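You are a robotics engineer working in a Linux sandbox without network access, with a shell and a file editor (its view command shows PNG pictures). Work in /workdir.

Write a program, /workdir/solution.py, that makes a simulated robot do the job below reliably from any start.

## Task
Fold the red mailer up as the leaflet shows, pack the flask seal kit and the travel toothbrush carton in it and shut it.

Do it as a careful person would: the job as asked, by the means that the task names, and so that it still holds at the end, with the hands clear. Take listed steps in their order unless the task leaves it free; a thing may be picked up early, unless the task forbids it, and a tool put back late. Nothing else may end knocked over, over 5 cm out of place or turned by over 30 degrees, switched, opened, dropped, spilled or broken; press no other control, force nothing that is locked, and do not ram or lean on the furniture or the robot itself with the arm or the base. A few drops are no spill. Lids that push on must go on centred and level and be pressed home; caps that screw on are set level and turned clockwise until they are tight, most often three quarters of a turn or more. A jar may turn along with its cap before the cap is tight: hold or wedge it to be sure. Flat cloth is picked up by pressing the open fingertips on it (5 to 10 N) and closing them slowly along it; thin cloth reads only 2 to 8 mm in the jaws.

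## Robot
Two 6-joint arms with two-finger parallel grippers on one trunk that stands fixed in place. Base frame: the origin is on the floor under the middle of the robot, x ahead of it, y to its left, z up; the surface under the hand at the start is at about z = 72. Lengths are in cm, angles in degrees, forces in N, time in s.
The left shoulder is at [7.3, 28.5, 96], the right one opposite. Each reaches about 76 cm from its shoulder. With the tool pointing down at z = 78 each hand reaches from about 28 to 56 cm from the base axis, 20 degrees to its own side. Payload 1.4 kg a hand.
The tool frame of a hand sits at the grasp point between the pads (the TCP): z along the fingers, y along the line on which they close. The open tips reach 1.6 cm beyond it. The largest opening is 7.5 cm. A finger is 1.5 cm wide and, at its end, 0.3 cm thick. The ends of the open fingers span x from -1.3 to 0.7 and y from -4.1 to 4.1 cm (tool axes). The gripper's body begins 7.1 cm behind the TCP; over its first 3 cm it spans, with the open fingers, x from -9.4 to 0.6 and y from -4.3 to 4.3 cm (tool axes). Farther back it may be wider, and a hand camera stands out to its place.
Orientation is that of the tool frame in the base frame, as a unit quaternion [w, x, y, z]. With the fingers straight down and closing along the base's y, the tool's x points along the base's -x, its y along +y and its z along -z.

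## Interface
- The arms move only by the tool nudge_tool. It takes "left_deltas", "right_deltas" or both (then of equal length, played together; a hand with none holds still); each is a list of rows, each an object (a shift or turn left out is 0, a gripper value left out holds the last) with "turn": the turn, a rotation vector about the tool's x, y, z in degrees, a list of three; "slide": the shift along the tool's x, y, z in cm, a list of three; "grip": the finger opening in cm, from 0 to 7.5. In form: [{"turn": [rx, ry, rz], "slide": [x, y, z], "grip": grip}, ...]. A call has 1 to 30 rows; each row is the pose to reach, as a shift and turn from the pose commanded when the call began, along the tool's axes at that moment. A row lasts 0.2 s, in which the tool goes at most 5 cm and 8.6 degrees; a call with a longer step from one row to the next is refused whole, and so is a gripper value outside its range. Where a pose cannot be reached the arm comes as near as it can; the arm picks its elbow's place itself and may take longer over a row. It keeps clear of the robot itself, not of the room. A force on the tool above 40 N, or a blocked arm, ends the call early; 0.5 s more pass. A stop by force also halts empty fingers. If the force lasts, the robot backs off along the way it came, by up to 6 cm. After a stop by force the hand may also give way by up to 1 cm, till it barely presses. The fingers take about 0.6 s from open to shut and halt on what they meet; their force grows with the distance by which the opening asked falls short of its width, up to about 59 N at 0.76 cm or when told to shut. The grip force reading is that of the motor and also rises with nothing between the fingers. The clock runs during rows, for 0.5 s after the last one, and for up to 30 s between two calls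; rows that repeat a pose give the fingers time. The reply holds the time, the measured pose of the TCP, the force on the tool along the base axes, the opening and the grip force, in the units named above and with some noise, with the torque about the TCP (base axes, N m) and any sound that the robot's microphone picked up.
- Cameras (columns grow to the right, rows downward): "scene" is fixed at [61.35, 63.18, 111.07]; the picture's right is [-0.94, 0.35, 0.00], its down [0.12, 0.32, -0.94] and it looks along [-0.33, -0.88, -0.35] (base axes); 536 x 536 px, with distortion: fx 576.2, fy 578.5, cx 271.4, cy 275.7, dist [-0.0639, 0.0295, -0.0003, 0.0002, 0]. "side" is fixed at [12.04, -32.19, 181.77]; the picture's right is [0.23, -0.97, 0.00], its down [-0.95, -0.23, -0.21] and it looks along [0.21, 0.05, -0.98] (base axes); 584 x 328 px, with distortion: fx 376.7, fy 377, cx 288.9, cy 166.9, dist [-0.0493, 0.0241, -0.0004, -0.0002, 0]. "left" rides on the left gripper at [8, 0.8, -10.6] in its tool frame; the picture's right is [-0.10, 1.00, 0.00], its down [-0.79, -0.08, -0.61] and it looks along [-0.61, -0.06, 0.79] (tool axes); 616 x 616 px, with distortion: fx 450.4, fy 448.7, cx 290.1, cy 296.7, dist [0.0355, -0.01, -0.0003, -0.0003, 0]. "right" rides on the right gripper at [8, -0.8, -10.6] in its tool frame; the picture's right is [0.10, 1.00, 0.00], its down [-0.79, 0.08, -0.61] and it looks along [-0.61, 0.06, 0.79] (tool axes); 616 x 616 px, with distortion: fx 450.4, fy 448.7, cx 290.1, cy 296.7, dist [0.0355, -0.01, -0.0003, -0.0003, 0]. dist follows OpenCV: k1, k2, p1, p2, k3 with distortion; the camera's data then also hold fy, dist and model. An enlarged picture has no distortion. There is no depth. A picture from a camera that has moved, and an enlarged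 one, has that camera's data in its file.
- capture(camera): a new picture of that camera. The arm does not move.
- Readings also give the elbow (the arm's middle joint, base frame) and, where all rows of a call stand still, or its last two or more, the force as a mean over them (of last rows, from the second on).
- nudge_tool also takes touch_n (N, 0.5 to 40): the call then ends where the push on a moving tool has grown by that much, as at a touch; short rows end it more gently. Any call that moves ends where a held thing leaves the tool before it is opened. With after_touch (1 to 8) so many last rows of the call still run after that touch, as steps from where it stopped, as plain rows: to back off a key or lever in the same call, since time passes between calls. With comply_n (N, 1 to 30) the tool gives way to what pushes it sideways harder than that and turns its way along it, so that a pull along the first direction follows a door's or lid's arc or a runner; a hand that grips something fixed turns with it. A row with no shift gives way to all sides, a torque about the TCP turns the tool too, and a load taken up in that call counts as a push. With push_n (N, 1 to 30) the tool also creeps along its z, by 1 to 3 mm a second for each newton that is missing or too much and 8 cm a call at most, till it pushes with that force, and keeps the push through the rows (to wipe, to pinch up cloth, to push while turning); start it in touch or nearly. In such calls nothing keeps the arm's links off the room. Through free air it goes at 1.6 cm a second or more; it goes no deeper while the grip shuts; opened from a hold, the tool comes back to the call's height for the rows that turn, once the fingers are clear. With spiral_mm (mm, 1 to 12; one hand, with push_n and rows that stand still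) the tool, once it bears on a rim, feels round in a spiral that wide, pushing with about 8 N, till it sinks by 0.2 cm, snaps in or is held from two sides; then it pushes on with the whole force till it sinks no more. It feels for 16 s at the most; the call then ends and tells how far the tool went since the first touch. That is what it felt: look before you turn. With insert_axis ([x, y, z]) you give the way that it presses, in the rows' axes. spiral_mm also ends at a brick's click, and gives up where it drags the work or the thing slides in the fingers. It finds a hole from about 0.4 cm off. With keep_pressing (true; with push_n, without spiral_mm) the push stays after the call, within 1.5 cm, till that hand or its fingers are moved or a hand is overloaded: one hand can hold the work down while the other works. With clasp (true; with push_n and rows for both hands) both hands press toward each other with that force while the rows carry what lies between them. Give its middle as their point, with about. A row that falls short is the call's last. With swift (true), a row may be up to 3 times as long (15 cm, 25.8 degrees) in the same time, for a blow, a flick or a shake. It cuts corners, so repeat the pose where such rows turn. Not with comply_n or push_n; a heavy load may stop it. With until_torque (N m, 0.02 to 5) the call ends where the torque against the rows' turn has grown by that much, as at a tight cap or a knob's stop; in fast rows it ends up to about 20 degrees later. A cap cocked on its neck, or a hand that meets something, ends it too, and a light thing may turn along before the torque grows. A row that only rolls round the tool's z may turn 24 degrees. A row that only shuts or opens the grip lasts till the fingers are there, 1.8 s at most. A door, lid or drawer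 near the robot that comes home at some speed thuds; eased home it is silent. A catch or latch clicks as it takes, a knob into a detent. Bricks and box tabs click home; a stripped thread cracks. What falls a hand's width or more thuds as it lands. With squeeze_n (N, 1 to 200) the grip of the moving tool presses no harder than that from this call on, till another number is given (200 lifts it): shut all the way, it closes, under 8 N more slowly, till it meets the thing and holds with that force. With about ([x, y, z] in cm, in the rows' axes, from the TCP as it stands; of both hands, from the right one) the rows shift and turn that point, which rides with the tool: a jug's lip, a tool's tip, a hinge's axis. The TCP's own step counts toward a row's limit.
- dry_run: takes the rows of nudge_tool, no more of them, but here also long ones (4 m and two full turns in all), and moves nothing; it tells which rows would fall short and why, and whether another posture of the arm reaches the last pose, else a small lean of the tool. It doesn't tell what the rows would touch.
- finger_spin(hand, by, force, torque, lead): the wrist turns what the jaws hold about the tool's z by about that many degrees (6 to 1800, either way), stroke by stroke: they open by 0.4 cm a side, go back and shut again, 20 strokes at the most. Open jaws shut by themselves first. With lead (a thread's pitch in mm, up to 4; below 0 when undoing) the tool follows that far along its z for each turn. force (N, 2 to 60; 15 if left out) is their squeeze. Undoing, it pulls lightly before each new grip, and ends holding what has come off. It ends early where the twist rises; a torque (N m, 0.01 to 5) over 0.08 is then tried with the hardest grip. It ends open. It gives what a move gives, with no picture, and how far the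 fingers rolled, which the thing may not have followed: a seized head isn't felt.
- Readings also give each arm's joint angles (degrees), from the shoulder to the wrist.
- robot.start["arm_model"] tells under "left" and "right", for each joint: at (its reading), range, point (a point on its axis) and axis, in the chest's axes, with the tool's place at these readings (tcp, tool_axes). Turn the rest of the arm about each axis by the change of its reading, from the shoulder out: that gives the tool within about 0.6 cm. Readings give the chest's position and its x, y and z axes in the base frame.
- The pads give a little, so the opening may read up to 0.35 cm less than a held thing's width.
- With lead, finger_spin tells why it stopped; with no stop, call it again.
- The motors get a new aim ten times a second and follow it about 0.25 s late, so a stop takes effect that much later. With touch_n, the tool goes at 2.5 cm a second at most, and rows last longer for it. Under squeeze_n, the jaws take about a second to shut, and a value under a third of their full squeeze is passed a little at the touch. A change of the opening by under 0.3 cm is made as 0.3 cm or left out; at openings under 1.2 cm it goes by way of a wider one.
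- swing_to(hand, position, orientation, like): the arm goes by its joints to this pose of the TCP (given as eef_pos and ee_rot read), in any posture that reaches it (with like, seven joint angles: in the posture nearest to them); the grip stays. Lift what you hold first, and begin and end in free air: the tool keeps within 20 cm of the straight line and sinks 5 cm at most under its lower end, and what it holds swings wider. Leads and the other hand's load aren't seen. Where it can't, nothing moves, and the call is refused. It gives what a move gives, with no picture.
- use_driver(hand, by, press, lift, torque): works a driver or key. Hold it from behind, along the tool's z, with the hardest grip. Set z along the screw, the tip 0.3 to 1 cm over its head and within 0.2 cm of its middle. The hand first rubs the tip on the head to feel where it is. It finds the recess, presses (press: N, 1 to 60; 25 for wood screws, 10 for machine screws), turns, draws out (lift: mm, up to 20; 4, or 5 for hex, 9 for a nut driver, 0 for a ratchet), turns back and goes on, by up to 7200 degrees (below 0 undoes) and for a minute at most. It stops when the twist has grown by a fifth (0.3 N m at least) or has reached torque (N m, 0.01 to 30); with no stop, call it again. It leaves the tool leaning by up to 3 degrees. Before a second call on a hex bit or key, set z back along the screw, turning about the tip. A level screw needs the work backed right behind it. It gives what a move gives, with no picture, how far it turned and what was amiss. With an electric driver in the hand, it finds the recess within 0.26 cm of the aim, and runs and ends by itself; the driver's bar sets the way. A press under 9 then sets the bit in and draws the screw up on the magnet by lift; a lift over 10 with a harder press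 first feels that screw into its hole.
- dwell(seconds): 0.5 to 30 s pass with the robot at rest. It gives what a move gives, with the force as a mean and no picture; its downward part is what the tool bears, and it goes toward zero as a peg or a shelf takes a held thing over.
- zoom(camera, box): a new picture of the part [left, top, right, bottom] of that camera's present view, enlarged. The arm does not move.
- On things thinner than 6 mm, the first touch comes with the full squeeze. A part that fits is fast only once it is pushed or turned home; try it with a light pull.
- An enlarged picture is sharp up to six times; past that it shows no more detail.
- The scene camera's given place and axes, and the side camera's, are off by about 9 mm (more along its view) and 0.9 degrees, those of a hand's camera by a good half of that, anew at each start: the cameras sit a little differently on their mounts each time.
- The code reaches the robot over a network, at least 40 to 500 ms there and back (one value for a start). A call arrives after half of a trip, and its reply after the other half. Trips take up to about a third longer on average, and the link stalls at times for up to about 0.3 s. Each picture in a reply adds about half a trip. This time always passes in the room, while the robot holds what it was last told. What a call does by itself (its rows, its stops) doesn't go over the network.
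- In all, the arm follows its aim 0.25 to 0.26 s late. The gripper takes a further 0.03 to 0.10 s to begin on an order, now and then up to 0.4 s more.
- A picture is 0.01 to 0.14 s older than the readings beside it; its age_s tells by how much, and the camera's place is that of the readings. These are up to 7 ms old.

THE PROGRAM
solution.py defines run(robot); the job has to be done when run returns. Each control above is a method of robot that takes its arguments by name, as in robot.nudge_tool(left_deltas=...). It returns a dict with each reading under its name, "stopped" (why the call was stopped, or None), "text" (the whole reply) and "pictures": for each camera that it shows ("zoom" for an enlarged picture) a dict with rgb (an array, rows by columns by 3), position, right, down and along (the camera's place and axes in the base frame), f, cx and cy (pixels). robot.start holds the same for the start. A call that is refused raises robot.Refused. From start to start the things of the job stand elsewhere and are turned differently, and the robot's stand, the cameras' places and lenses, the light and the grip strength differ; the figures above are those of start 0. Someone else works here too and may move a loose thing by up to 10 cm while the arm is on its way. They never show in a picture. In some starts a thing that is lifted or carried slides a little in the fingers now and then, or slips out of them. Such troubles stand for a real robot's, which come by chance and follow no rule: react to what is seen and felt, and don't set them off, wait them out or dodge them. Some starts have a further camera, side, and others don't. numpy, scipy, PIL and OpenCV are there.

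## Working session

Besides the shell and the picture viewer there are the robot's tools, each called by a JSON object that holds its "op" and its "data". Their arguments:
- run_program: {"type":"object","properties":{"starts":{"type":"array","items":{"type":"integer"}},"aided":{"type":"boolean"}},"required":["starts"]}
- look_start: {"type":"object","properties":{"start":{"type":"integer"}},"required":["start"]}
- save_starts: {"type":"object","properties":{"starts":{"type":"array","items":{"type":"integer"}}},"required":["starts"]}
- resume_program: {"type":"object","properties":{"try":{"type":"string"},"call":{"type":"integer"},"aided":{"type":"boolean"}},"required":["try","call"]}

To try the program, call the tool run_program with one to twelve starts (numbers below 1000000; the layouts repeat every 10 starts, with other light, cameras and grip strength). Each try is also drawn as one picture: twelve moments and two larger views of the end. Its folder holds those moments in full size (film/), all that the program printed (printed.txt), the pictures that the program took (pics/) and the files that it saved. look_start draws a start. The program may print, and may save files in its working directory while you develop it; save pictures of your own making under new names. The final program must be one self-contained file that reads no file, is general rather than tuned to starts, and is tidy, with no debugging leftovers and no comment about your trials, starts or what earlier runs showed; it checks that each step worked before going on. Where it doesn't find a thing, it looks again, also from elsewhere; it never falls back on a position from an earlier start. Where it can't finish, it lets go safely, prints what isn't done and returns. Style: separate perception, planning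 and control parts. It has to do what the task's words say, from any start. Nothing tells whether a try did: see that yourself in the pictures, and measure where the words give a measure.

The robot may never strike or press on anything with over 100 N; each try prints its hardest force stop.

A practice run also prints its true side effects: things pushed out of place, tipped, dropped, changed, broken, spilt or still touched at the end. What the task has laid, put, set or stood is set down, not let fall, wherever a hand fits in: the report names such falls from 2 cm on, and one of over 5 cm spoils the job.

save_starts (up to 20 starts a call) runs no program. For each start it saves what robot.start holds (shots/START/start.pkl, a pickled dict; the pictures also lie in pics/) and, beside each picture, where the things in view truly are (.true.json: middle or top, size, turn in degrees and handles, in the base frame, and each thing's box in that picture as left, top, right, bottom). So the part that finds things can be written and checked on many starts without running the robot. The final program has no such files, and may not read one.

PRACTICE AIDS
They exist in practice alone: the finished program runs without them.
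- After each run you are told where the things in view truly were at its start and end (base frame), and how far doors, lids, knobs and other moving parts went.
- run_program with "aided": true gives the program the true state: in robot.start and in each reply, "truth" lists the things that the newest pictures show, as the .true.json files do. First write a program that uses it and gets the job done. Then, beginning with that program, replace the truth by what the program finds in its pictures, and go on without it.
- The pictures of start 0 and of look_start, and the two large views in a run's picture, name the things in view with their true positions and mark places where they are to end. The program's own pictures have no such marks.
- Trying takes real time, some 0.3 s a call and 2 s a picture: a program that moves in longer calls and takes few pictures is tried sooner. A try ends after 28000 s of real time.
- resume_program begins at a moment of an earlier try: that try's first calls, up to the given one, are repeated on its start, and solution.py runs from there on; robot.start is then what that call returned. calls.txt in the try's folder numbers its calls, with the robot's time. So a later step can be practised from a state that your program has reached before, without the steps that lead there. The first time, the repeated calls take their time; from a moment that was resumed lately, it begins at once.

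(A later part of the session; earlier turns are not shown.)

View /tmp/a.png

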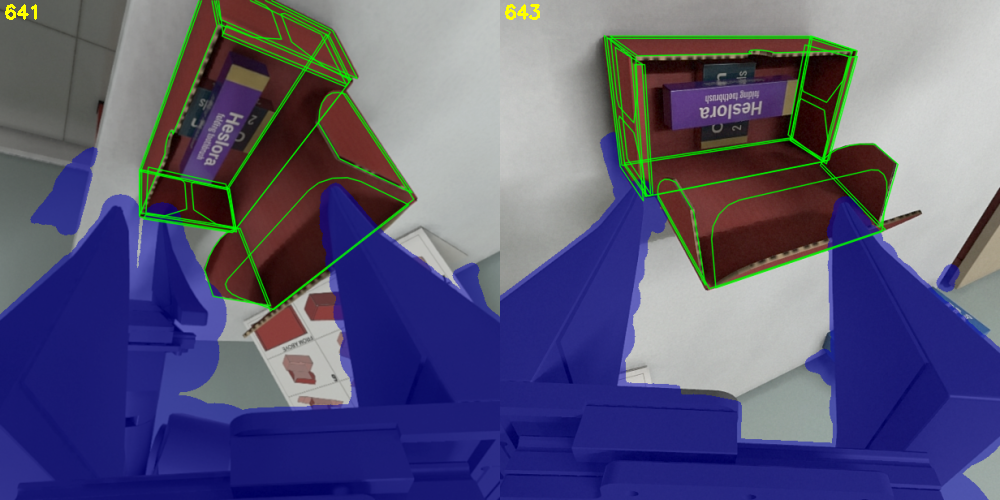

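```bash
cd /workdir; wc -l src/*.py; cat src/j_job.py
```

```text
   118 src/a_geom.py
   211 src/b_robot.py
   105 src/c_box.py
   402 src/d_see.py
   102 src/e_plan.py
   168 src/f_rig.py
   284 src/g_moves.py
   111 src/h_look.py
   107 src/i_skills.py
   501 src/j_job.py
  2109 total


# ===========================================================================
# The job
# ===========================================================================

Station = namedtuple('Station', 'place slack')
SIDEWAYS = Station((43, 9, 178), (2.0, 3.0, 5.0))
FACING = Station((41, 0, -90), (1.2, 2.5, 4.0))

# How far the hand leans outward behind a wall that is bent by 45, 110 and 150 degrees.
FRONT_LEANS, BACK_LEANS = (50, 45, 45), (58, 43, 28)

# Postures of the hand (lean outward, lean backward, bearing of the camera) by how far a panel is bent.
EAR_POSTURES = {
    'back': {-5: (36, -6, -180), 20: (40, 0, -168), 45: (46, 0, -156), 70: (46, -6, -153), 140: (46, -30, -153)},
    'front': {-15: (26, -22, -125), 20: (34, -30, -125), 45: (48, -24, -125), 70: (55, -16, -125), 140: (55, 5, -125)}}
SIDE_POSTURES = {45: (50, -10, -90), 90: (35, -16, -90), 135: (15, -20, -90), 175: (0, -20, -90)}
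WING_POSTURES = {0: (60, 0, -125), 30: (60, 3, -118), 60: (60, -10, -120), 120: (60, -30, -120), 150: (52, -48, -132)}


class Job:
    """The steps of the leaflet; each is looked over, and done again if need be."""

    def __init__(self, robot, rig=Rig, eyes=Lookout):
        self.room = Room()
        self.rig = rig(robot, self.room)
        self.eyes = eyes(self.rig)
        self.packed = []

    @property
    def box(self):
        return self.room.mailer

    def expect(self, **angles):
        self.room.mailer = self.box.bent(**angles)

    def until(self, done, action, tries=3, **doubts):
        """Do something, then look, until it is done; `doubts` name the creases that it may leave anywhere."""
        reason = 'it would not stay'
        for attempt in range(tries):
            if done():
                return
            try:
                action(attempt)
            except Trouble as trouble:
                reason = str(trouble)
                back_off(self.rig)
            self.eyes.mailer(**doubts)
        if not done():
            raise Trouble(reason)

    def steps(self):
        return [('finding the things', self.eyes.survey), ('making room', self.make_room),
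                ('raising the front and back walls', self.raise_walls), ('folding the ears in', self.fold_ears),
                ('rolling the side walls over', self.roll_sides), ('packing', self.pack),
                ('bending the wings and the tuck flap', self.bend_lid), ('shutting the lid', self.shut)]

    # --- carrying the two articles ---

    def _pick_up(self, article, item, goals):
        """Returns the arm that has the item and the pose for it at the goal; None if the item was not there."""
        rig, room = self.rig, self.room
        del room.items[article]
        width = item.size[1]
        _, arm, grasp, goal = plan_carry(room, rig.arms, item.pose, item_grasps(item), goals(item), width + 1.2)
        room.items[article] = item
        T, arm.point = item.pose @ grasp, TIP
        rig.park(rig.other(arm))
        rig.go(arm, shifted(T, (item.size[2] + 2.2) * UP), min(FULL_OPEN, width + 3))
        lead = rig.settle(arm, shifted(T, (item.size[2] + 0.5) * UP), 0.2, 2)
        if not self.eyes.still_there(arm, article):
            rig.move(arm, shifted(arm.aim, 3 * UP))
            return None
        rig.move(arm, shifted(T, lead), hold=1, speed=6)
        rig.pinch(arm, 12)
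        if abs(arm.opening - width) > 0.6:
            back_off(rig)
            return None
        del room.items[article]
        held = inv(item.pose) @ arm.pose
        arm.load = apply(inv(held), np.outer(np.linspace(-1, 1, 5), (item.size[0] / 2 - 1.2, 0, 0)))
        return arm, goal @ held, Item(goal, item.size)

    def _carry(self, article, item, goals, height):
        """Take an item to one of its goals, coming down on it from that height; returns it as it was set down."""
        rig = self.rig
        taken = self._pick_up(article, item, goals)
        if taken is None:
            return None
        arm, T, item = taken
        width = arm.opening
        rig.move(arm, shifted(arm.aim, 2.5 * UP), speed=8)
        rig.go(arm, shifted(T, (height + 1.5) * UP), speed=12)
        lead = rig.settle(arm, shifted(T, height * UP), 0.2, 2)
        kept = arm.opening > width - 0.6
        if kept:
            rig.move(arm, shifted(T, lead - 0.1 * UP), hold=1, speed=5)
        rig.release(arm, width + 1.1)
        arm.load = NO_LOAD
        rig.move(arm, shifted(T, (height + 3) * UP))
        return item if kept else None

    def make_room(self):
        for article in (KIT, CARTON):
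            for _ in range(4):
                item = self.eyes.item(article)
                if is_aside(item, self.box):
                    break
                item = self._carry(article, item, lambda item: parking_places(self.room, item), 0.7)
                if item:
                    self.room.items[article] = item
                    break
        self.eyes.mailer()

    # --- moving the mailer ---

    def _at(self, station):
        x, y, yaw = station.place
        return (np.abs([self.box.x - x, self.box.y - y, wrap(self.box.yaw - yaw)]) < station.slack).all()

    def _drag(self, _):
        rig = self.rig
        way, strokes = plan_drag(self.room, rig.arms, SIDEWAYS.place)

        def outside(arm, box, T, out, up):
            return shifted(T, out * box.pose[:3, :3] @ strokes[arm][0].outward + up * UP)

        for arm in rig.arms:
            rig.park(arm)
        for arm, (_, poses) in strokes.items():
            arm.point = TIP
            rig.go(arm, outside(arm, way[0], poses[0], 1.5, 3), 0.0)
        rig.play({arm: [outside(arm, way[0], poses[0], 1.5, 0.5),
                        Step(outside(arm, way[0], poses[0], 1.5, 0), None, -1.5 * UP)]
                  for arm, (_, poses) in strokes.items()}, hold=1, speed=6)
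        paths = {}
        for arm, (_, poses) in strokes.items():
            points = apply(poses, TIP)
            ahead = unit(np.gradient(points, axis=0) * (1, 1, 0) + 1e-6)
            ahead[0] = 0
            across = unit(apply(strokes[rig.other(arm)][1], TIP) - points)
            paths[arm] = [Step(T, None, push) for T, push in zip(poses, 2 * across + 1.5 * ahead - UP)]
        rig.play(paths, speed=6, hold=2)
        self.room.mailer = way[-1]
        rig.play({arm: [shifted(arm.aim, (apply(arm.aim, TIP) - apply(arm.pose, TIP)) * (1, 1, 0))]
                  for arm in strokes}, speed=4, hold=2)
        rig.play({arm: [Step(outside(arm, way[-1], arm.pose, 1.1, 0), None, (0, 0, 0)),
                        outside(arm, way[-1], arm.pose, 1.6, 4)] for arm in strokes})

    def _turn(self, _):
        rig = self.rig
        arm, grasp, poses = plan_turn(self.room, rig.arms, FACING.place)
        rig.park(rig.other(arm))
        grip_card(rig, arm, poses[0] @ grasp, 14)
        held = inv(poses[0]) @ arm.aim
        rig.move(arm, *shifted(poses @ held, 0.4 * UP), speed=8, turn=24)
        rig.settle(arm, poses[-1] @ held, 0.2, 1)
        self.room.mailer = self.box.at(*poses[-1][:2, 3], bearing(*poses[-1][:2, 0]))
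        release_card(rig, arm)

    def face_robot(self):
        self.until(lambda: self._at(FACING), self._turn, 4)

    # --- leaflet 2: front and back walls ---

    def _loosen(self, attempt):
        """Give both creases enough of a set for a fingertip to get under the front wall and under the lid."""
        rig, worker, holder = self.rig, self.rig.left, self.rig.right
        flank = Flank(self.box, 1)
        front = Crease(flank, (2.7, -5.15), (0, -1), 0)
        hold_down(rig, holder, flank, (10, 30, 0), (0, 8.5, CARD))
        pry(rig, worker, Crease(flank, (0, 5.15), (0, -1), 0), 15.8, 44 + 6 * attempt)
        self.expect(base=10, back=10)
        scoop(rig, worker, front, 6.3, 0.2)
        let_go(rig, holder)
        hold_down(rig, holder, flank, (10, 35, 0), (2.7, 1.0, CARD))
        self.expect(front=25)
        sweep(rig, worker, front, 5.2, FRONT_LEANS, 15, 58)
        spring_back(rig, worker, front, 5.2, FRONT_LEANS, 58)
        let_go(rig, holder)

    def _raise_back(self, attempt):
        rig, worker, holder = self.rig, self.rig.right, self.rig.left
        hold_down(rig, holder, Flank(self.box, 1), (0, -55, 0), (0, -2, CARD), 7 * sind(self.box.angles['base']))
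        self.expect(base=0)
        crease, worker.point = Crease(Flank(self.eyes.mailer(worker, back=4), 1), (0, 5.15), (0, 1), 0), TIP
        rig.go(worker, crease.rest(55, 26, 2), 0.0)
        lead = rig.settle(worker, crease.rest(55, 23, 0.5), 0.2, 1)
        rig.move(worker, *[shifted(crease.rest(55, r, w), lead) for r, w in ((21.5, 0.4), (19, 0.7))], speed=5, hold=1)
        way = ((15, 19), (30, 18.5), (43, 18), (55, 17), (63, 15), (68, 13), (72, 9), (72, 6.3))
        rig.move(worker, *[Step(crease.behind(55, a, r), None, 25 / r * crease.radial(a + 90)) for a, r in way], speed=8)
        self.expect(back=86, back_earL=-14, back_earR=-14)
        crease_wall(rig, worker, crease, 5.6, BACK_LEANS, 72)
        let_go(rig, holder, 5)

    def _raise_front(self, attempt):
        rig, worker, holder = self.rig, self.rig.left, self.rig.right
        hold_down(rig, holder, Flank(self.box, 1), (30, -8, 0), (5.5, 2.6, CARD))
        crease = Crease(Flank(self.eyes.mailer(worker), 1), (2.7, -5.15), (0, -1), 0)
        scoop(rig, worker, crease, 6.3, 0.4)
        self.expect(front=86, front_earL=-14, front_earR=-14)
        crease_wall(rig, worker, crease, 5.2, FRONT_LEANS, 15)
        let_go(rig, holder, 1)

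    def raise_walls(self):
        def bent(name):
            return self.box.angles[name]

        self.until(lambda: self._at(SIDEWAYS), self._drag, 5)
        self.until(lambda: bent('back') > 4 and bent('front') > 12, self._loosen, base=8, back=8, front=12)
        self.until(lambda: bent('back') > 70, self._raise_back, base=2, back=10, back_earL=6, back_earR=6)
        self.until(lambda: bent('front') > 70, self._raise_front, front=10, front_earL=6, front_earR=6)

    # --- leaflet 3: ears ---

    def _fold_ear(self, side, wall, attempt):
        rig, worker, holder = self.rig, self.rig.on_side(side), self.rig.on_side(-side)
        hold_down(rig, holder, Flank(self.box, -side), (25, -25, -90), (3, 0.2 if wall == 'back' else -1.7, CARD))
        box = self.eyes.mailer(worker)
        flank = Flank(box, side)
        ear = wall + '_ear' + flank.letter
        start = min(box.angles[ear] - 5 * attempt, 60)

        def at(angle, force, off):
            leaning = np.interp(angle, (95, 140), (86, 66)) if force else box.angles[wall]
            leaning = np.interp(angle - start, (0, 15), (box.angles[wall], leaning))
            return pushing(box.bent(**{ear: angle, wall: leaning}), ear, (12.7 * side, 9.3 if wall == 'back' else -9.3),
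                           flank.axes(*between(angle, EAR_POSTURES[wall])), force, off)

        fold_in(rig, worker, flank, at, start, 146 if wall == 'back' else 137, 2.4)
        self.expect(**{ear: 83, wall: 65})
        let_go(rig, holder, 6)

    def fold_ears(self):
        for side, letter in ((1, 'R'), (-1, 'L')):
            for wall in ('back', 'front'):
                ear = wall + '_ear' + letter
                self.face_robot()
                self.until(lambda: self.box.angles[ear] > 65, partial(self._fold_ear, side, wall), **{ear: 12, wall: 10})

    # --- leaflet 4 and 5: side walls ---

    def _hold_front(self, holder):
        """Grip the front wall; returns a function for the holder's step that leans the wall and presses it down."""
        box = self.box
        grip_card(self.rig, holder, box.pose @ wall_grasp(box, -4.6 * holder.side, -35 * holder.side,
                                                          90 + 90 * holder.side), 30)
        held = inv(box.frames()['front']) @ holder.aim
        return lambda lean, force: Step(box.bent(front=lean).frames()['front'] @ held, None, -force * UP)

    def _right_back_wall(self, arm):
        """Push the back wall upright by a wing of the lid: its ear would be in the way of the side wall's top."""
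        box, flank = self.box, Flank(self.box, -arm.side)

        def at(angle, force=0.0, off=0.0):
            return pushing(box.bent(back=angle), 'wing' + flank.letter, (11.5 * flank.side, 16.8),
                           flank.axes(60, -15, -160), force, off)

        start, arm.point = box.angles['back'] - 2, TIP
        self.rig.go(arm, shifted(at(start, 0, 1.2).pose, flank.vector(4, 0, 1)), 0.0)
        self.rig.move(arm, at(start, 0, 1.2), *[at(a, 1) for a in np.linspace(start, 94, 4)], speed=7, hold=2)
        self.rig.move(arm, at(79), shifted(at(79).pose, flank.vector(5, 0, 1)))
        self.expect(back=87)

    def _rolling(self, side, angle, force=1.0, off=0.0):
        """The fingertip's step behind the inner wall when a straight side panel has been rolled by that angle."""
        flank, curl = Flank(self.box, side), max(angle - 90, 0)
        outer, top, inner = flank.side_wall
        box = self.box.bent(**{outer: min(angle, 90), top: 0.6 * curl, inner: 0.4 * curl})
        R, opening = flank.axes(*between(angle, SIDE_POSTURES)), np.interp(angle, (125, 170), (0, 7.4))
        step = pushing(box, inner, (20.2 * side, -2.2), R, np.interp(angle, (80, 100), (1.5, 3.3)), off, opening,
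                       pad_point(R, opening, flank.vector(-1, 0, 0)))
        drag = np.interp(angle, (90, 130), (0, 1.5)) * side * box.frames()[inner][:3, 0]
        return step._replace(push=force * (step.push + drag))

    def _raising(self, side, angle, force=1.0, off=0.0):
        """The step of the open jaws round a curled side panel whose outer wall has been raised by that angle."""
        flank = Flank(self.box, side)
        lean, opening = between(angle, {25: (52, 7.4), 55: (45, 7.4), 90: (24, 5.8)})
        R, outer = flank.axes(lean, -18, -90), flank.side_wall[0]
        return pushing(self.box.bent(**{outer: angle}), outer, (14.6 * side, -2.2), R, 3 * force, off, opening,
                       pad_point(R, opening, flank.vector(1, 0, 0)))

    def _lift_side(self, side, holding):
        """Tip the mailer so that a fingertip gets under the side panel, and bend that until it stays off the table."""
        rig, worker, holder = self.rig, self.rig.on_side(side), self.rig.on_side(-side)
        flank, worker.point = Flank(self.box, side), TIP
        crease = Crease(flank, (9.84, -2.2), (1, 0), -90, -10)
        rig.go(worker, crease.rest(50, 15.5, 2), 0.0)
        lead = rig.settle(worker, crease.rest(50, 14.8, 0.5), 0.2, 1)
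        tipped = shifted(turn_about(flank.point(-23, 0, 0), flank.vector(0, -side, 0), 3), 0.6 * UP)
        rig.move(holder, holding(84, 0), tipped @ holding(82, 0).pose, speed=5, hold=2)
        rig.move(worker, *[shifted(crease.rest(50, r, 0.3), lead) for r in (13.5, 10.6)], speed=5, hold=1)
        rig.move(holder, holding(84, 3), holding(87, 12), speed=5, hold=2)
        rig.move(worker, *[self._rolling(side, a) for a in (15, 28, 41, 54)], speed=7, hold=2)
        rig.wait(4)
        rig.move(worker, *[self._rolling(side, a, 0) for a in (37, 26, 17)], speed=7)
        rig.move(worker, shifted(worker.aim, flank.vector(5, 0, 0.5)))
        self.expect(**{flank.side_wall[0]: 23})

    def _roll_over(self, side):
        """Roll the side wall over the ears, then pinch it and stroke it down, which draws the tab into its slot."""
        rig, worker, flank = self.rig, self.rig.on_side(side), Flank(self.box, side)
        outer, top, inner = flank.side_wall
        start, curled = self.box.angles[outer], self.box.angles[top] + self.box.angles[inner] > 50
        lead, end = (self._raising, 90) if curled else (self._rolling, 175)

        def over(u, height, opening, force):
            return Step(flank.tip((0, -20, -90), (u, -2.2, height)), opening, -force * UP)

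        first, worker.point, clicks = lead(side, start, 0, 0.8), TIP, rig.clicks
        rig.go(worker, shifted(first.pose, flank.vector(4, 0, 2)), first.grip)
        rig.move(worker, first, *[lead(side, a) for a in np.linspace(start, end, 26)], speed=6, hold=2)
        rig.move(worker, over(8.2, 4.8, 5.2, 3) if curled else over(9.65, 5, 7.4, 3), speed=5, hold=1)
        rig.wait(15)
        rig.move(worker, over(9.0, 3.5, 4.6, 3) if curled else over(9.65, 3.5, 6, 3), over(9.65, 2, 3.6, 3),
                 speed=5, hold=1)
        if worker.miss() > 1.3:
            raise Trouble('the inner wall has slipped from under the finger')
        self.expect(**{outer: 90, top: 75, inner: 103, 'front_ear' + flank.letter: 89, 'back_ear' + flank.letter: 89})
        for _ in range(3):
            rig.move(worker, over(9.5, 3.2, 1.5, 0), hold=1)
            rig.pinch(worker, 20)
            if not 2.5 * CARD < worker.opening < 5 * CARD:
                raise Trouble('the fingers have not closed round the side wall')
            rig.move(worker, over(9.5, 2.8, None, 18), over(9.5, 2.2, None, 26), hold=1, speed=3)
            rig.release(worker, worker.opening + 0.7)
            if rig.clicks > clicks:
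                break
        rig.move(worker, over(9.5, 2.5, 3.0, 0), hold=2)
        rig.move(worker, over(9.5, 8.5, None, 0))

    def _press_home(self, side, along, force):
        rig, worker = self.rig, self.rig.on_side(side)
        T, worker.point = Flank(self.box, side).tip((5, -8, 0), (9.3, along, 6.7)), TIP
        rig.go(worker, shifted(T, 2 * UP), 0.0)
        lead = rig.settle(worker, shifted(T, 0.7 * UP), 0.15, 2)
        rig.move(worker, Step(shifted(T, lead), None, -force * UP), hold=2)
        let_go(rig, worker, 2)

    def _is_rolled(self, side):
        return self.box.angles[Flank(self.box, side).side_wall[0]] > 80

    def _roll_side(self, side, attempt):
        rig, worker, holder = self.rig, self.rig.on_side(side), self.rig.on_side(-side)
        (outer, top, inner), clicks = Flank(self.box, side).side_wall, rig.clicks
        rig.park(worker)
        holding = self._hold_front(holder)
        rig.move(holder, holding(self.box.angles['front'], 6), holding(87, 12), speed=5, hold=2)
        self.expect(front=87)
        if self.box.angles[outer] < 14:
            self._lift_side(side, holding)
            if self.eyes.mailer(worker, **{outer: 8}).angles[outer] < 14:
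                raise Trouble('the side panel has not come off the table')
        if not self._is_rolled(side):
            if not self._is_rolled(-side):
                self._right_back_wall(worker)
            self._roll_over(side)
            self.eyes.mailer(worker, **{outer: 4, top: 4, inner: 8})
            if not self._is_rolled(side):
                raise Trouble('the side wall has sprung open')
        if rig.clicks == clicks and not self._is_rolled(-side):
            self._right_back_wall(worker)
        self._press_home(side, (-0.5, 0.5, -1.5)[attempt % 3], 14 if rig.clicks > clicks else 21)
        self.expect(front=88, back=88, **{top: 92, inner: 87})
        release_card(rig, holder)

    def roll_sides(self):
        for side, letter in ((-1, 'L'), (1, 'R')):
            self.face_robot()
            clicks = self.rig.clicks
            self.until(lambda: self.rig.clicks > clicks and self._is_rolled(side), partial(self._roll_side, side), 4,
                       **{'outer' + letter: 4, 'inner' + letter: 8, 'front': 4, 'back': 4})

    # --- packing ---

    def _put_in(self, article, yaws, _):
        floor = CARD + sum(item.size[2] for item in self.packed)

        def goals(item):
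            return [self.box.pose @ pose(rot(UP, yaw), (0, v, floor + item.size[2] / 2))
                    for v in (0.1, -0.4) for yaw in yaws]

        item = self._carry(article, self.eyes.item(article), goals, 7.3 - floor)
        if item:
            self.packed.append(item)

    def pack(self):
        for count, (article, yaws) in enumerate(((KIT, (90, -90)), (CARTON, (0, 180)))):
            self.face_robot()
            self.until(lambda: len(self.packed) > count, partial(self._put_in, article, yaws), 5)

    # --- leaflet 6: wings and tuck flap ---

    def _fold_wing(self, side, attempt):
        rig, worker, holder = self.rig, self.rig.on_side(side), self.rig.on_side(-side)
        rig.park(worker)
        rig.move(holder, self._hold_front(holder)(self.box.angles['front'], 12), hold=1)
        box, flank = self.box, Flank(self.box, side)
        wing = 'wing' + flank.letter

        def at(angle, force, off):
            return pushing(box.bent(**{wing: angle, 'lid': box.angles['lid'] + 5 * cosd(angle) * (force > 0)}), wing,
                           (12.5 * side, 16.8), flank.axes(*between(angle, WING_POSTURES)), force, off)

        fold_in(rig, worker, flank, at, max(box.angles[wing] - 10, 0), 148 + 6 * attempt, 3.4)
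        self.expect(**{wing: 88})
        release_card(rig, holder)

    def _bend_flap(self, _):
        """Take the flap by its faces and turn it over; the lid is pushed back meanwhile, to spare the wrist."""
        rig, worker, holder = self.rig, self.rig.left, self.rig.right
        rig.park(worker)
        rig.move(holder, self._hold_front(holder)(self.box.angles['front'], 15), hold=1)
        box = self.box
        grip_card(rig, worker, box.pose @ face_grasp(box, 'flap', (-3, 23.6), -40, 180), 40)
        held = inv(box.frames()['flap']) @ worker.aim

        def at(flap, lid, force):
            frames = box.bent(flap=flap, lid=lid).frames()
            return Step(frames['flap'] @ held, None, -force * frames['lid'][:3, 2])

        for s in np.linspace(0, 1, 5)[1:]:
            rig.move(worker, at(box.angles['flap'] + s * (125 - box.angles['flap']), -44 * s, 4.5 * s), speed=6, hold=3)
        rig.wait(10)
        for p in ((100, -30, 2), (75, -18, 0), (66, -8, 0)):
            rig.move(worker, at(*p), speed=6, hold=2)
        self.expect(flap=63, lid=-15)
        release_card(rig, worker)
        release_card(rig, holder)

    def bend_lid(self):
        for side, wing in ((1, 'wingR'), (-1, 'wingL')):
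            self.face_robot()
            self.until(lambda: self.box.angles[wing] > 80, partial(self._fold_wing, side), lid=3, **{wing: 10})
        self.face_robot()
        self.until(lambda: self.box.angles['flap'] > 48, self._bend_flap, lid=8, flap=12)

    # --- leaflet 7: lid ---

    def _over_lid(self, pitch):
        """The left hand's axes for work on the lid, with the wrist leant toward the robot by that angle."""
        flank = Flank(self.box, -1)
        return rot(flank.vector(-1, 0, 0), max(pitch, -4)) @ flank.axes(30, 0, 0)

    def _tucking(self, angle, force=0.0, off=0.0):
        """The step in which the nearer finger has bent the flap to that angle; the lid gives a little."""
        box = self.box
        lid = box.angles['lid'] + np.interp(angle - box.angles['flap'], (0, 20), (0, 15))
        R = self._over_lid(lid + np.interp(angle, (40, 116), (12, -26)))
        return pushing(box.bent(flap=angle, lid=lid), 'flap', (0, 25.7), R, force, off, 6.0,
                       pad_point(R, 6.0, -box.pose[:3, 1]))

    def _lowering(self, lid, flap=132):
        """The step of jaws that hold the lid and its flap between them."""
        box, opening = self.box.bent(flap=flap, lid=lid), 8.6 * cosd(flap / 2)
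        F = box.frames()['lid']
        return Step(astride(box, self._over_lid(lid + flap / 2 - 90), opening, 0), opening, F[:3, :3] @ (0, -2, 2.5))

    def _pressing(self, lid, pitch, opening, force=5.0, off=0.0):
        """The step in which the farther finger presses on the lid."""
        R = self._over_lid(pitch)
        return pushing(self.box.bent(lid=lid), 'lid', (0, 17), R, force, off, opening,
                       pad_point(R, opening, self.box.pose[:3, 1]))

    def _close(self, _):
        """Pinch the flap against the lid, lower the two until the flap's edge is inside, then press the lid home."""
        rig, worker = self.rig, self.rig.left
        lid, flap, worker.point = self.box.angles['lid'], self.box.angles['flap'], TIP
        rig.park(rig.right)
        rig.go(worker, shifted(self._tucking(flap - 5, 0, 0.8).pose, 2 * UP), 6.0)
        rig.settle(worker, self._tucking(flap - 5, 0, 0.8).pose, 0.15, 1)
        lead = rig.track(worker, [self._tucking(a, 4) for a in np.linspace(flap + 10, 112, 5)], limit=1.5, speed=5)
        lead = rig.track(worker, [self._lowering(lid + 16, a) for a in (116, 124, 132)], 0.5 * lead, 1.5, speed=4)
        lead = rig.track(worker, map(self._lowering, np.linspace(lid + 23, 68, 7)), lead, speed=5)
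        rig.track(worker, [self._pressing(*p) for p in ((69, 34, 3.8), (70, 24, 4.2), (72, 12, 5), (78, 5, 6.8),
                                                        (88, 3, 6.8))], 0.7 * lead, speed=4)
        rig.move(worker, self._pressing(90, 3, 6.8, 16), hold=2)
        rig.wait(5)
        rig.move(worker, self._pressing(90, 3, 6.8, 0), self._pressing(90, 3, 6.8, 0, 6))
        self.expect(lid=91, flap=88, wingL=89, wingR=89)

    def shut(self):
        self.face_robot()
        self.until(lambda: self.box.angles['lid'] > 85, self._close, lid=15, flap=15)
        for arm in self.rig.arms:
            self.rig.park(arm)


def run(robot):
    job = Job(robot)
    steps = job.steps()
    for i, (_, step) in enumerate(steps):
        try:
            step()
        except Trouble as trouble:
            back_off(job.rig)
            print('Stopped because %s. Not done: %s.' % (trouble, ', '.join(name for name, _ in steps[i:])))
            return
    print('The mailer is folded, packed and shut.')
```

```bash
cd /workdir; cat src/i_skills.py src/h_look.py
```

```text
def hold_down(rig, arm, flank, posture, place, rise=0.0):
    """Press the mailer to the table with the shut fingers, at a place that may have risen off it."""
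    T = flank.rest(posture, place)
    arm.point = TIP
    rig.park(rig.other(arm))
    rig.go(arm, shifted(T, (rise + 2.5) * UP), 0.0)
    lead = rig.settle(arm, shifted(T, (rise + 0.6) * UP), 0.15, 2)
    if rise:
        rig.move(arm, Step(shifted(T, lead + rise * UP), None, -5 * UP), hold=1)
    rig.move(arm, Step(shifted(T, lead), None, -22 * UP), hold=1)


def let_go(rig, arm, way=0.5):
    """Stop pressing, lift the fingers, and draw them back."""
    up = shifted(arm.aim, 2 * UP)
    rig.move(arm, Step(arm.aim, None, (0, 0, 0)), up, shifted(up, -way * up[:3, 2]))


def grip_card(rig, arm, T, squeeze):
    """Take a panel by its faces."""
    arm.point = TIP
    rig.go(arm, shifted(T, -4.5 * T[:3, 2]), 3.8)
    rig.settle(arm, T, 0.2, 1)
    rig.pinch(arm, squeeze)
    if not 0.08 < arm.opening < 0.8:
        raise Trouble('the fingers have missed the card')


def release_card(rig, arm):
    rig.release(arm, 3.5)
    rig.move(arm, shifted(arm.aim, -5 * arm.aim[:3, 2]))


def back_off(rig):
    """Let go of whatever the hands touch, and draw them out along their fingers."""
    for arm in rig.arms:
        arm.load = NO_LOAD
        with suppress(Trouble):
            rig.move(arm, Step(arm.pose, None, (0, 0, 0)), hold=2)
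    for arm in rig.arms:
        if rig.room.clearance(arm, arm.pose, arm.opening) < 2:
            with suppress(Trouble):
                rig.release(arm, arm.opening + 1.5 if arm.opening > 0.08 else None)
            with suppress(Trouble):
                rig.move(arm, shifted(arm.pose, 1.5 * UP - 6 * arm.pose[:3, 2]), hold=2, speed=6)


def pry(rig, arm, crease, lever, top):
    """Push on an edge that lies flat, toward a crease, and lift it by friction so that the crease takes a set."""
    opening, force = 2.5, 10.0
    arm.point = crease.pad(opening)

    def at(angle, radius):
        return crease.rest(9, radius * cosd(angle), radius * sind(angle), opening)

    rig.go(arm, shifted(at(0, lever + 1.8), 2.5 * UP), opening)
    lead = rig.settle(arm, shifted(at(0, lever + 1.6), 0.6 * UP), 0.15, 2)
    rig.move(arm, Step(shifted(at(0, lever + 1.5), lead), None, -2 * UP),
             Step(at(0, lever), None, -force * crease.out - 2 * UP), hold=2, speed=4)
    rig.move(arm, *[Step(at(a, lever), None, 1.5 * crease.radial(a + 90) - force * crease.radial(a))
                    for a in np.linspace(0, top, 16)[1:]], speed=4.5, hold=1)
    reached, _ = crease.polar(apply(arm.pose, arm.point))
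    rig.move(arm, Step(at(reached, lever + 2.2), None, (0, 0, 0)), speed=5)


def scoop(rig, arm, crease, lever, height):
    """Slide the shut fingers under a panel's raised edge."""
    arm.point = TIP
    rig.go(arm, crease.rest(50, lever + 2.2, 2), 0.0)
    lead = rig.settle(arm, crease.rest(50, lever + 1, 0.5), 0.2, 1)
    rig.move(arm, *[shifted(crease.rest(50, r, height), lead) for r in (lever, lever - 1.5)], speed=5, hold=1)


def sweep(rig, arm, crease, radius, leans, start, end, force=4.5):
    """Lead a wall from behind, from one angle to another."""
    angles = np.linspace(start, end, int(abs(end - start) / 11) + 2)
    rig.move(arm, *[Step(crease.behind(np.interp(a, (45, 110, 150), leans), a, radius), None,
                         force * crease.radial(a + 90)) for a in angles],
             speed=6 if force else 8, hold=2 if force else 0)


def spring_back(rig, arm, crease, radius, leans, top):
    """Let a wall that was bent well past its place come back, and leave it."""
    sweep(rig, arm, crease, radius, leans, top - 10, 0.5 * top, 0)
    rig.move(arm, shifted(arm.aim, 3 * crease.out + UP))


def crease_wall(rig, arm, crease, radius, leans, start):
    """Bend a wall over as far as it goes and keep it there, so that it comes back to about upright."""
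    sweep(rig, arm, crease, radius, leans, start, 135)
    sweep(rig, arm, crease, radius, leans, 135, 148, 13)
    rig.wait(25)
    spring_back(rig, arm, crease, radius, leans, 148)


def fold_in(rig, arm, flank, at, start, top, force):
    """Bend an ear or a wing from outside; `at(angle, force, off)` gives the fingertip's step."""
    arm.point = TIP
    T = at(start, 0, 1.1).pose
    rig.go(arm, shifted(T, flank.vector(3.2, 0, 0.8)), 0.0)
    rig.settle(arm, T, 0.2, 1)
    rig.move(arm, *[at(a, force, 0) for a in np.linspace(start, top, 14)], speed=6, hold=2)
    rig.wait(8)
    rig.move(arm, *[at(a, 0, 0) for a in np.linspace(top, 62, 6)[1:]], speed=8)
    rig.move(arm, shifted(arm.aim, flank.vector(3, 0, 1)))


class Lookout:
    """Takes the hands' cameras to where they can see, and keeps the room up to date."""

    SEARCH_SPOTS = [(x, y) for y in (22, -22, 42, -44, 0) for x in (36, 53)]

    def __init__(self, rig):
        self.rig, self.room = rig, rig.room
        self.fixed = [name for name in ('side', 'scene') if name in rig.robot.start['pictures']]

    def view(self, arm, target, distance, source):
        goal = plan_view(self.room, arm, self.rig.other(arm), np.asarray(target, float), distance, source)
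        self.rig.go(arm, goal, FULL_OPEN, hold=2)
        return self.rig.picture(arm.name)

    def view_spot(self, x, y, distance):
        """A picture of a spot on the table from above, by the nearer hand."""
        arm = self.rig.left if y > 0 else self.rig.right
        back = arm.kin.point[0, :2] - (x, y)
        if abs(y) < 20:
            self.rig.park(self.rig.other(arm))
        return self.view(arm, (x, y, TABLE_Z), distance, (*(back / 110), 1))

    def find_blank(self, pictures):
        for spots in ([], [(42, 12), (42, -12)], self.SEARCH_SPOTS):
            pictures = pictures + [self.view_spot(x, y, 40) for x, y in spots]
            box, score = search_mailer(Mailer(43, 0, 0), pictures, (18, 30, 175), (3, 3, 10))
            if score > 0.6:
                self.room.mailer, _ = search_mailer(box, pictures, (3, 3, 8), (1, 1, 2))
                return
        raise Trouble('the blank is nowhere to be seen')

    def survey(self):
        """Find the things roughly, then use the flat blank to learn how far the arms' readings are off."""
        rig, room = self.rig, self.room
        pictures = [Picture(data, rig.arms, name) for name, data in rig.robot.start['pictures'].items()]
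        for article in (KIT, CARTON):
            for _, item in self._candidates(article, pictures)[:1]:
                room.items[article] = item
        self.find_blank(pictures)
        for seed in range(3):
            pictures = []
            for arm in rig.arms:
                rig.park(rig.other(arm))
                for T in plan_sightings(room, arm, rig.other(arm), 11, seed):
                    rig.go(arm, T, FULL_OPEN, hold=2)
                    pictures.append(rig.picture(arm.name))
            if self._calibrate(pictures):
                room.table_x = min(room.table_x, max(apply(room.mailer.pose, OUTLINE)[:, 0].min() + 2, 25.0))
                return
            for arm in rig.arms:
                arm.recalibrate(Errors(arm.kin))
                rig.park(arm)
            self.find_blank([rig.picture(name) for name in self.fixed + ['left', 'right']])
        raise Trouble('the cameras do not agree about the blank')

    def _calibrate(self, pictures):
        """Fit the arms' errors to the pictures, each round starting from the last; tells whether they agree."""
        arms = self.rig.arms
        for rough in (True, False, False):
            sightings = list(filter(None, (sight_blank(picture, self.room.mailer, rough) for picture in pictures)))
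            if len(sightings) < 4:
                return False
            errors, self.room.mailer, misses = calibrate(arms, sightings, self.room.mailer)
            for arm in arms:
                arm.recalibrate(errors[arm])
        return all(sum(s.arm is arm and miss < 3 for s, miss in zip(sightings, misses)) >= 9 for arm in arms)

    @staticmethod
    def _candidates(article, pictures):
        return sorted((found for p in pictures for found in search_item(article, p)), key=lambda found: -found[0])

    def item(self, article):
        """Look closely at where an article lies on the table; search for it if it is no longer there."""
        def leads():
            if article in self.room.items:
                yield self.room.items[article].pose[:2, 3]
            for _, item in self._candidates(article, [self.rig.picture(name) for name in self.fixed])[:3]:
                yield item.pose[:2, 3]
            yield from self.SEARCH_SPOTS

        for spot in leads():
            for _ in range(3):
                found = self._candidates(article, [self.view_spot(*spot, 27)])
                if not found:
                    break
                score, item = found[0]
                if score > 0.7 and np.linalg.norm(item.pose[:2, 3] - spot) < 5:
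                    self.room.items[article] = item
                    return item
                spot = item.pose[:2, 3]
        raise Trouble('the %s is nowhere to be seen on the table' % article.name)

    def still_there(self, arm, article):
        """Whether the article shows under the hand that hovers over it, and nowhere beside that place."""
        picture, item = self.rig.picture(arm.name), self.room.items[article]
        expected = grown(picture.paint([outline_of(item, picture)]), 0.7 * picture.scale(item.pose[:3, 3]))
        hue = opened(picture.hues[article.hue], 2)
        return (hue & expected).sum() > 0.93 * hue.sum() + 300

    def mailer(self, *arms, **doubts):
        """Look at the mailer with the hands that are free: both, unless they are named."""
        target = apply(self.room.mailer.pose, (0, 2, 2))
        for back, aside in ((0.4, 0.55), (0.62, 0.35)):
            pictures = [self.view(arm, target, 37, (-back, arm.side * aside, 0.8)) for arm in arms or self.rig.arms]
            box, verdict = track_mailer(self.room.mailer, pictures, doubts)
            if verdict.sound:
                self.room.mailer = box
                return box
        raise Trouble('the mailer does not look as it should')
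```

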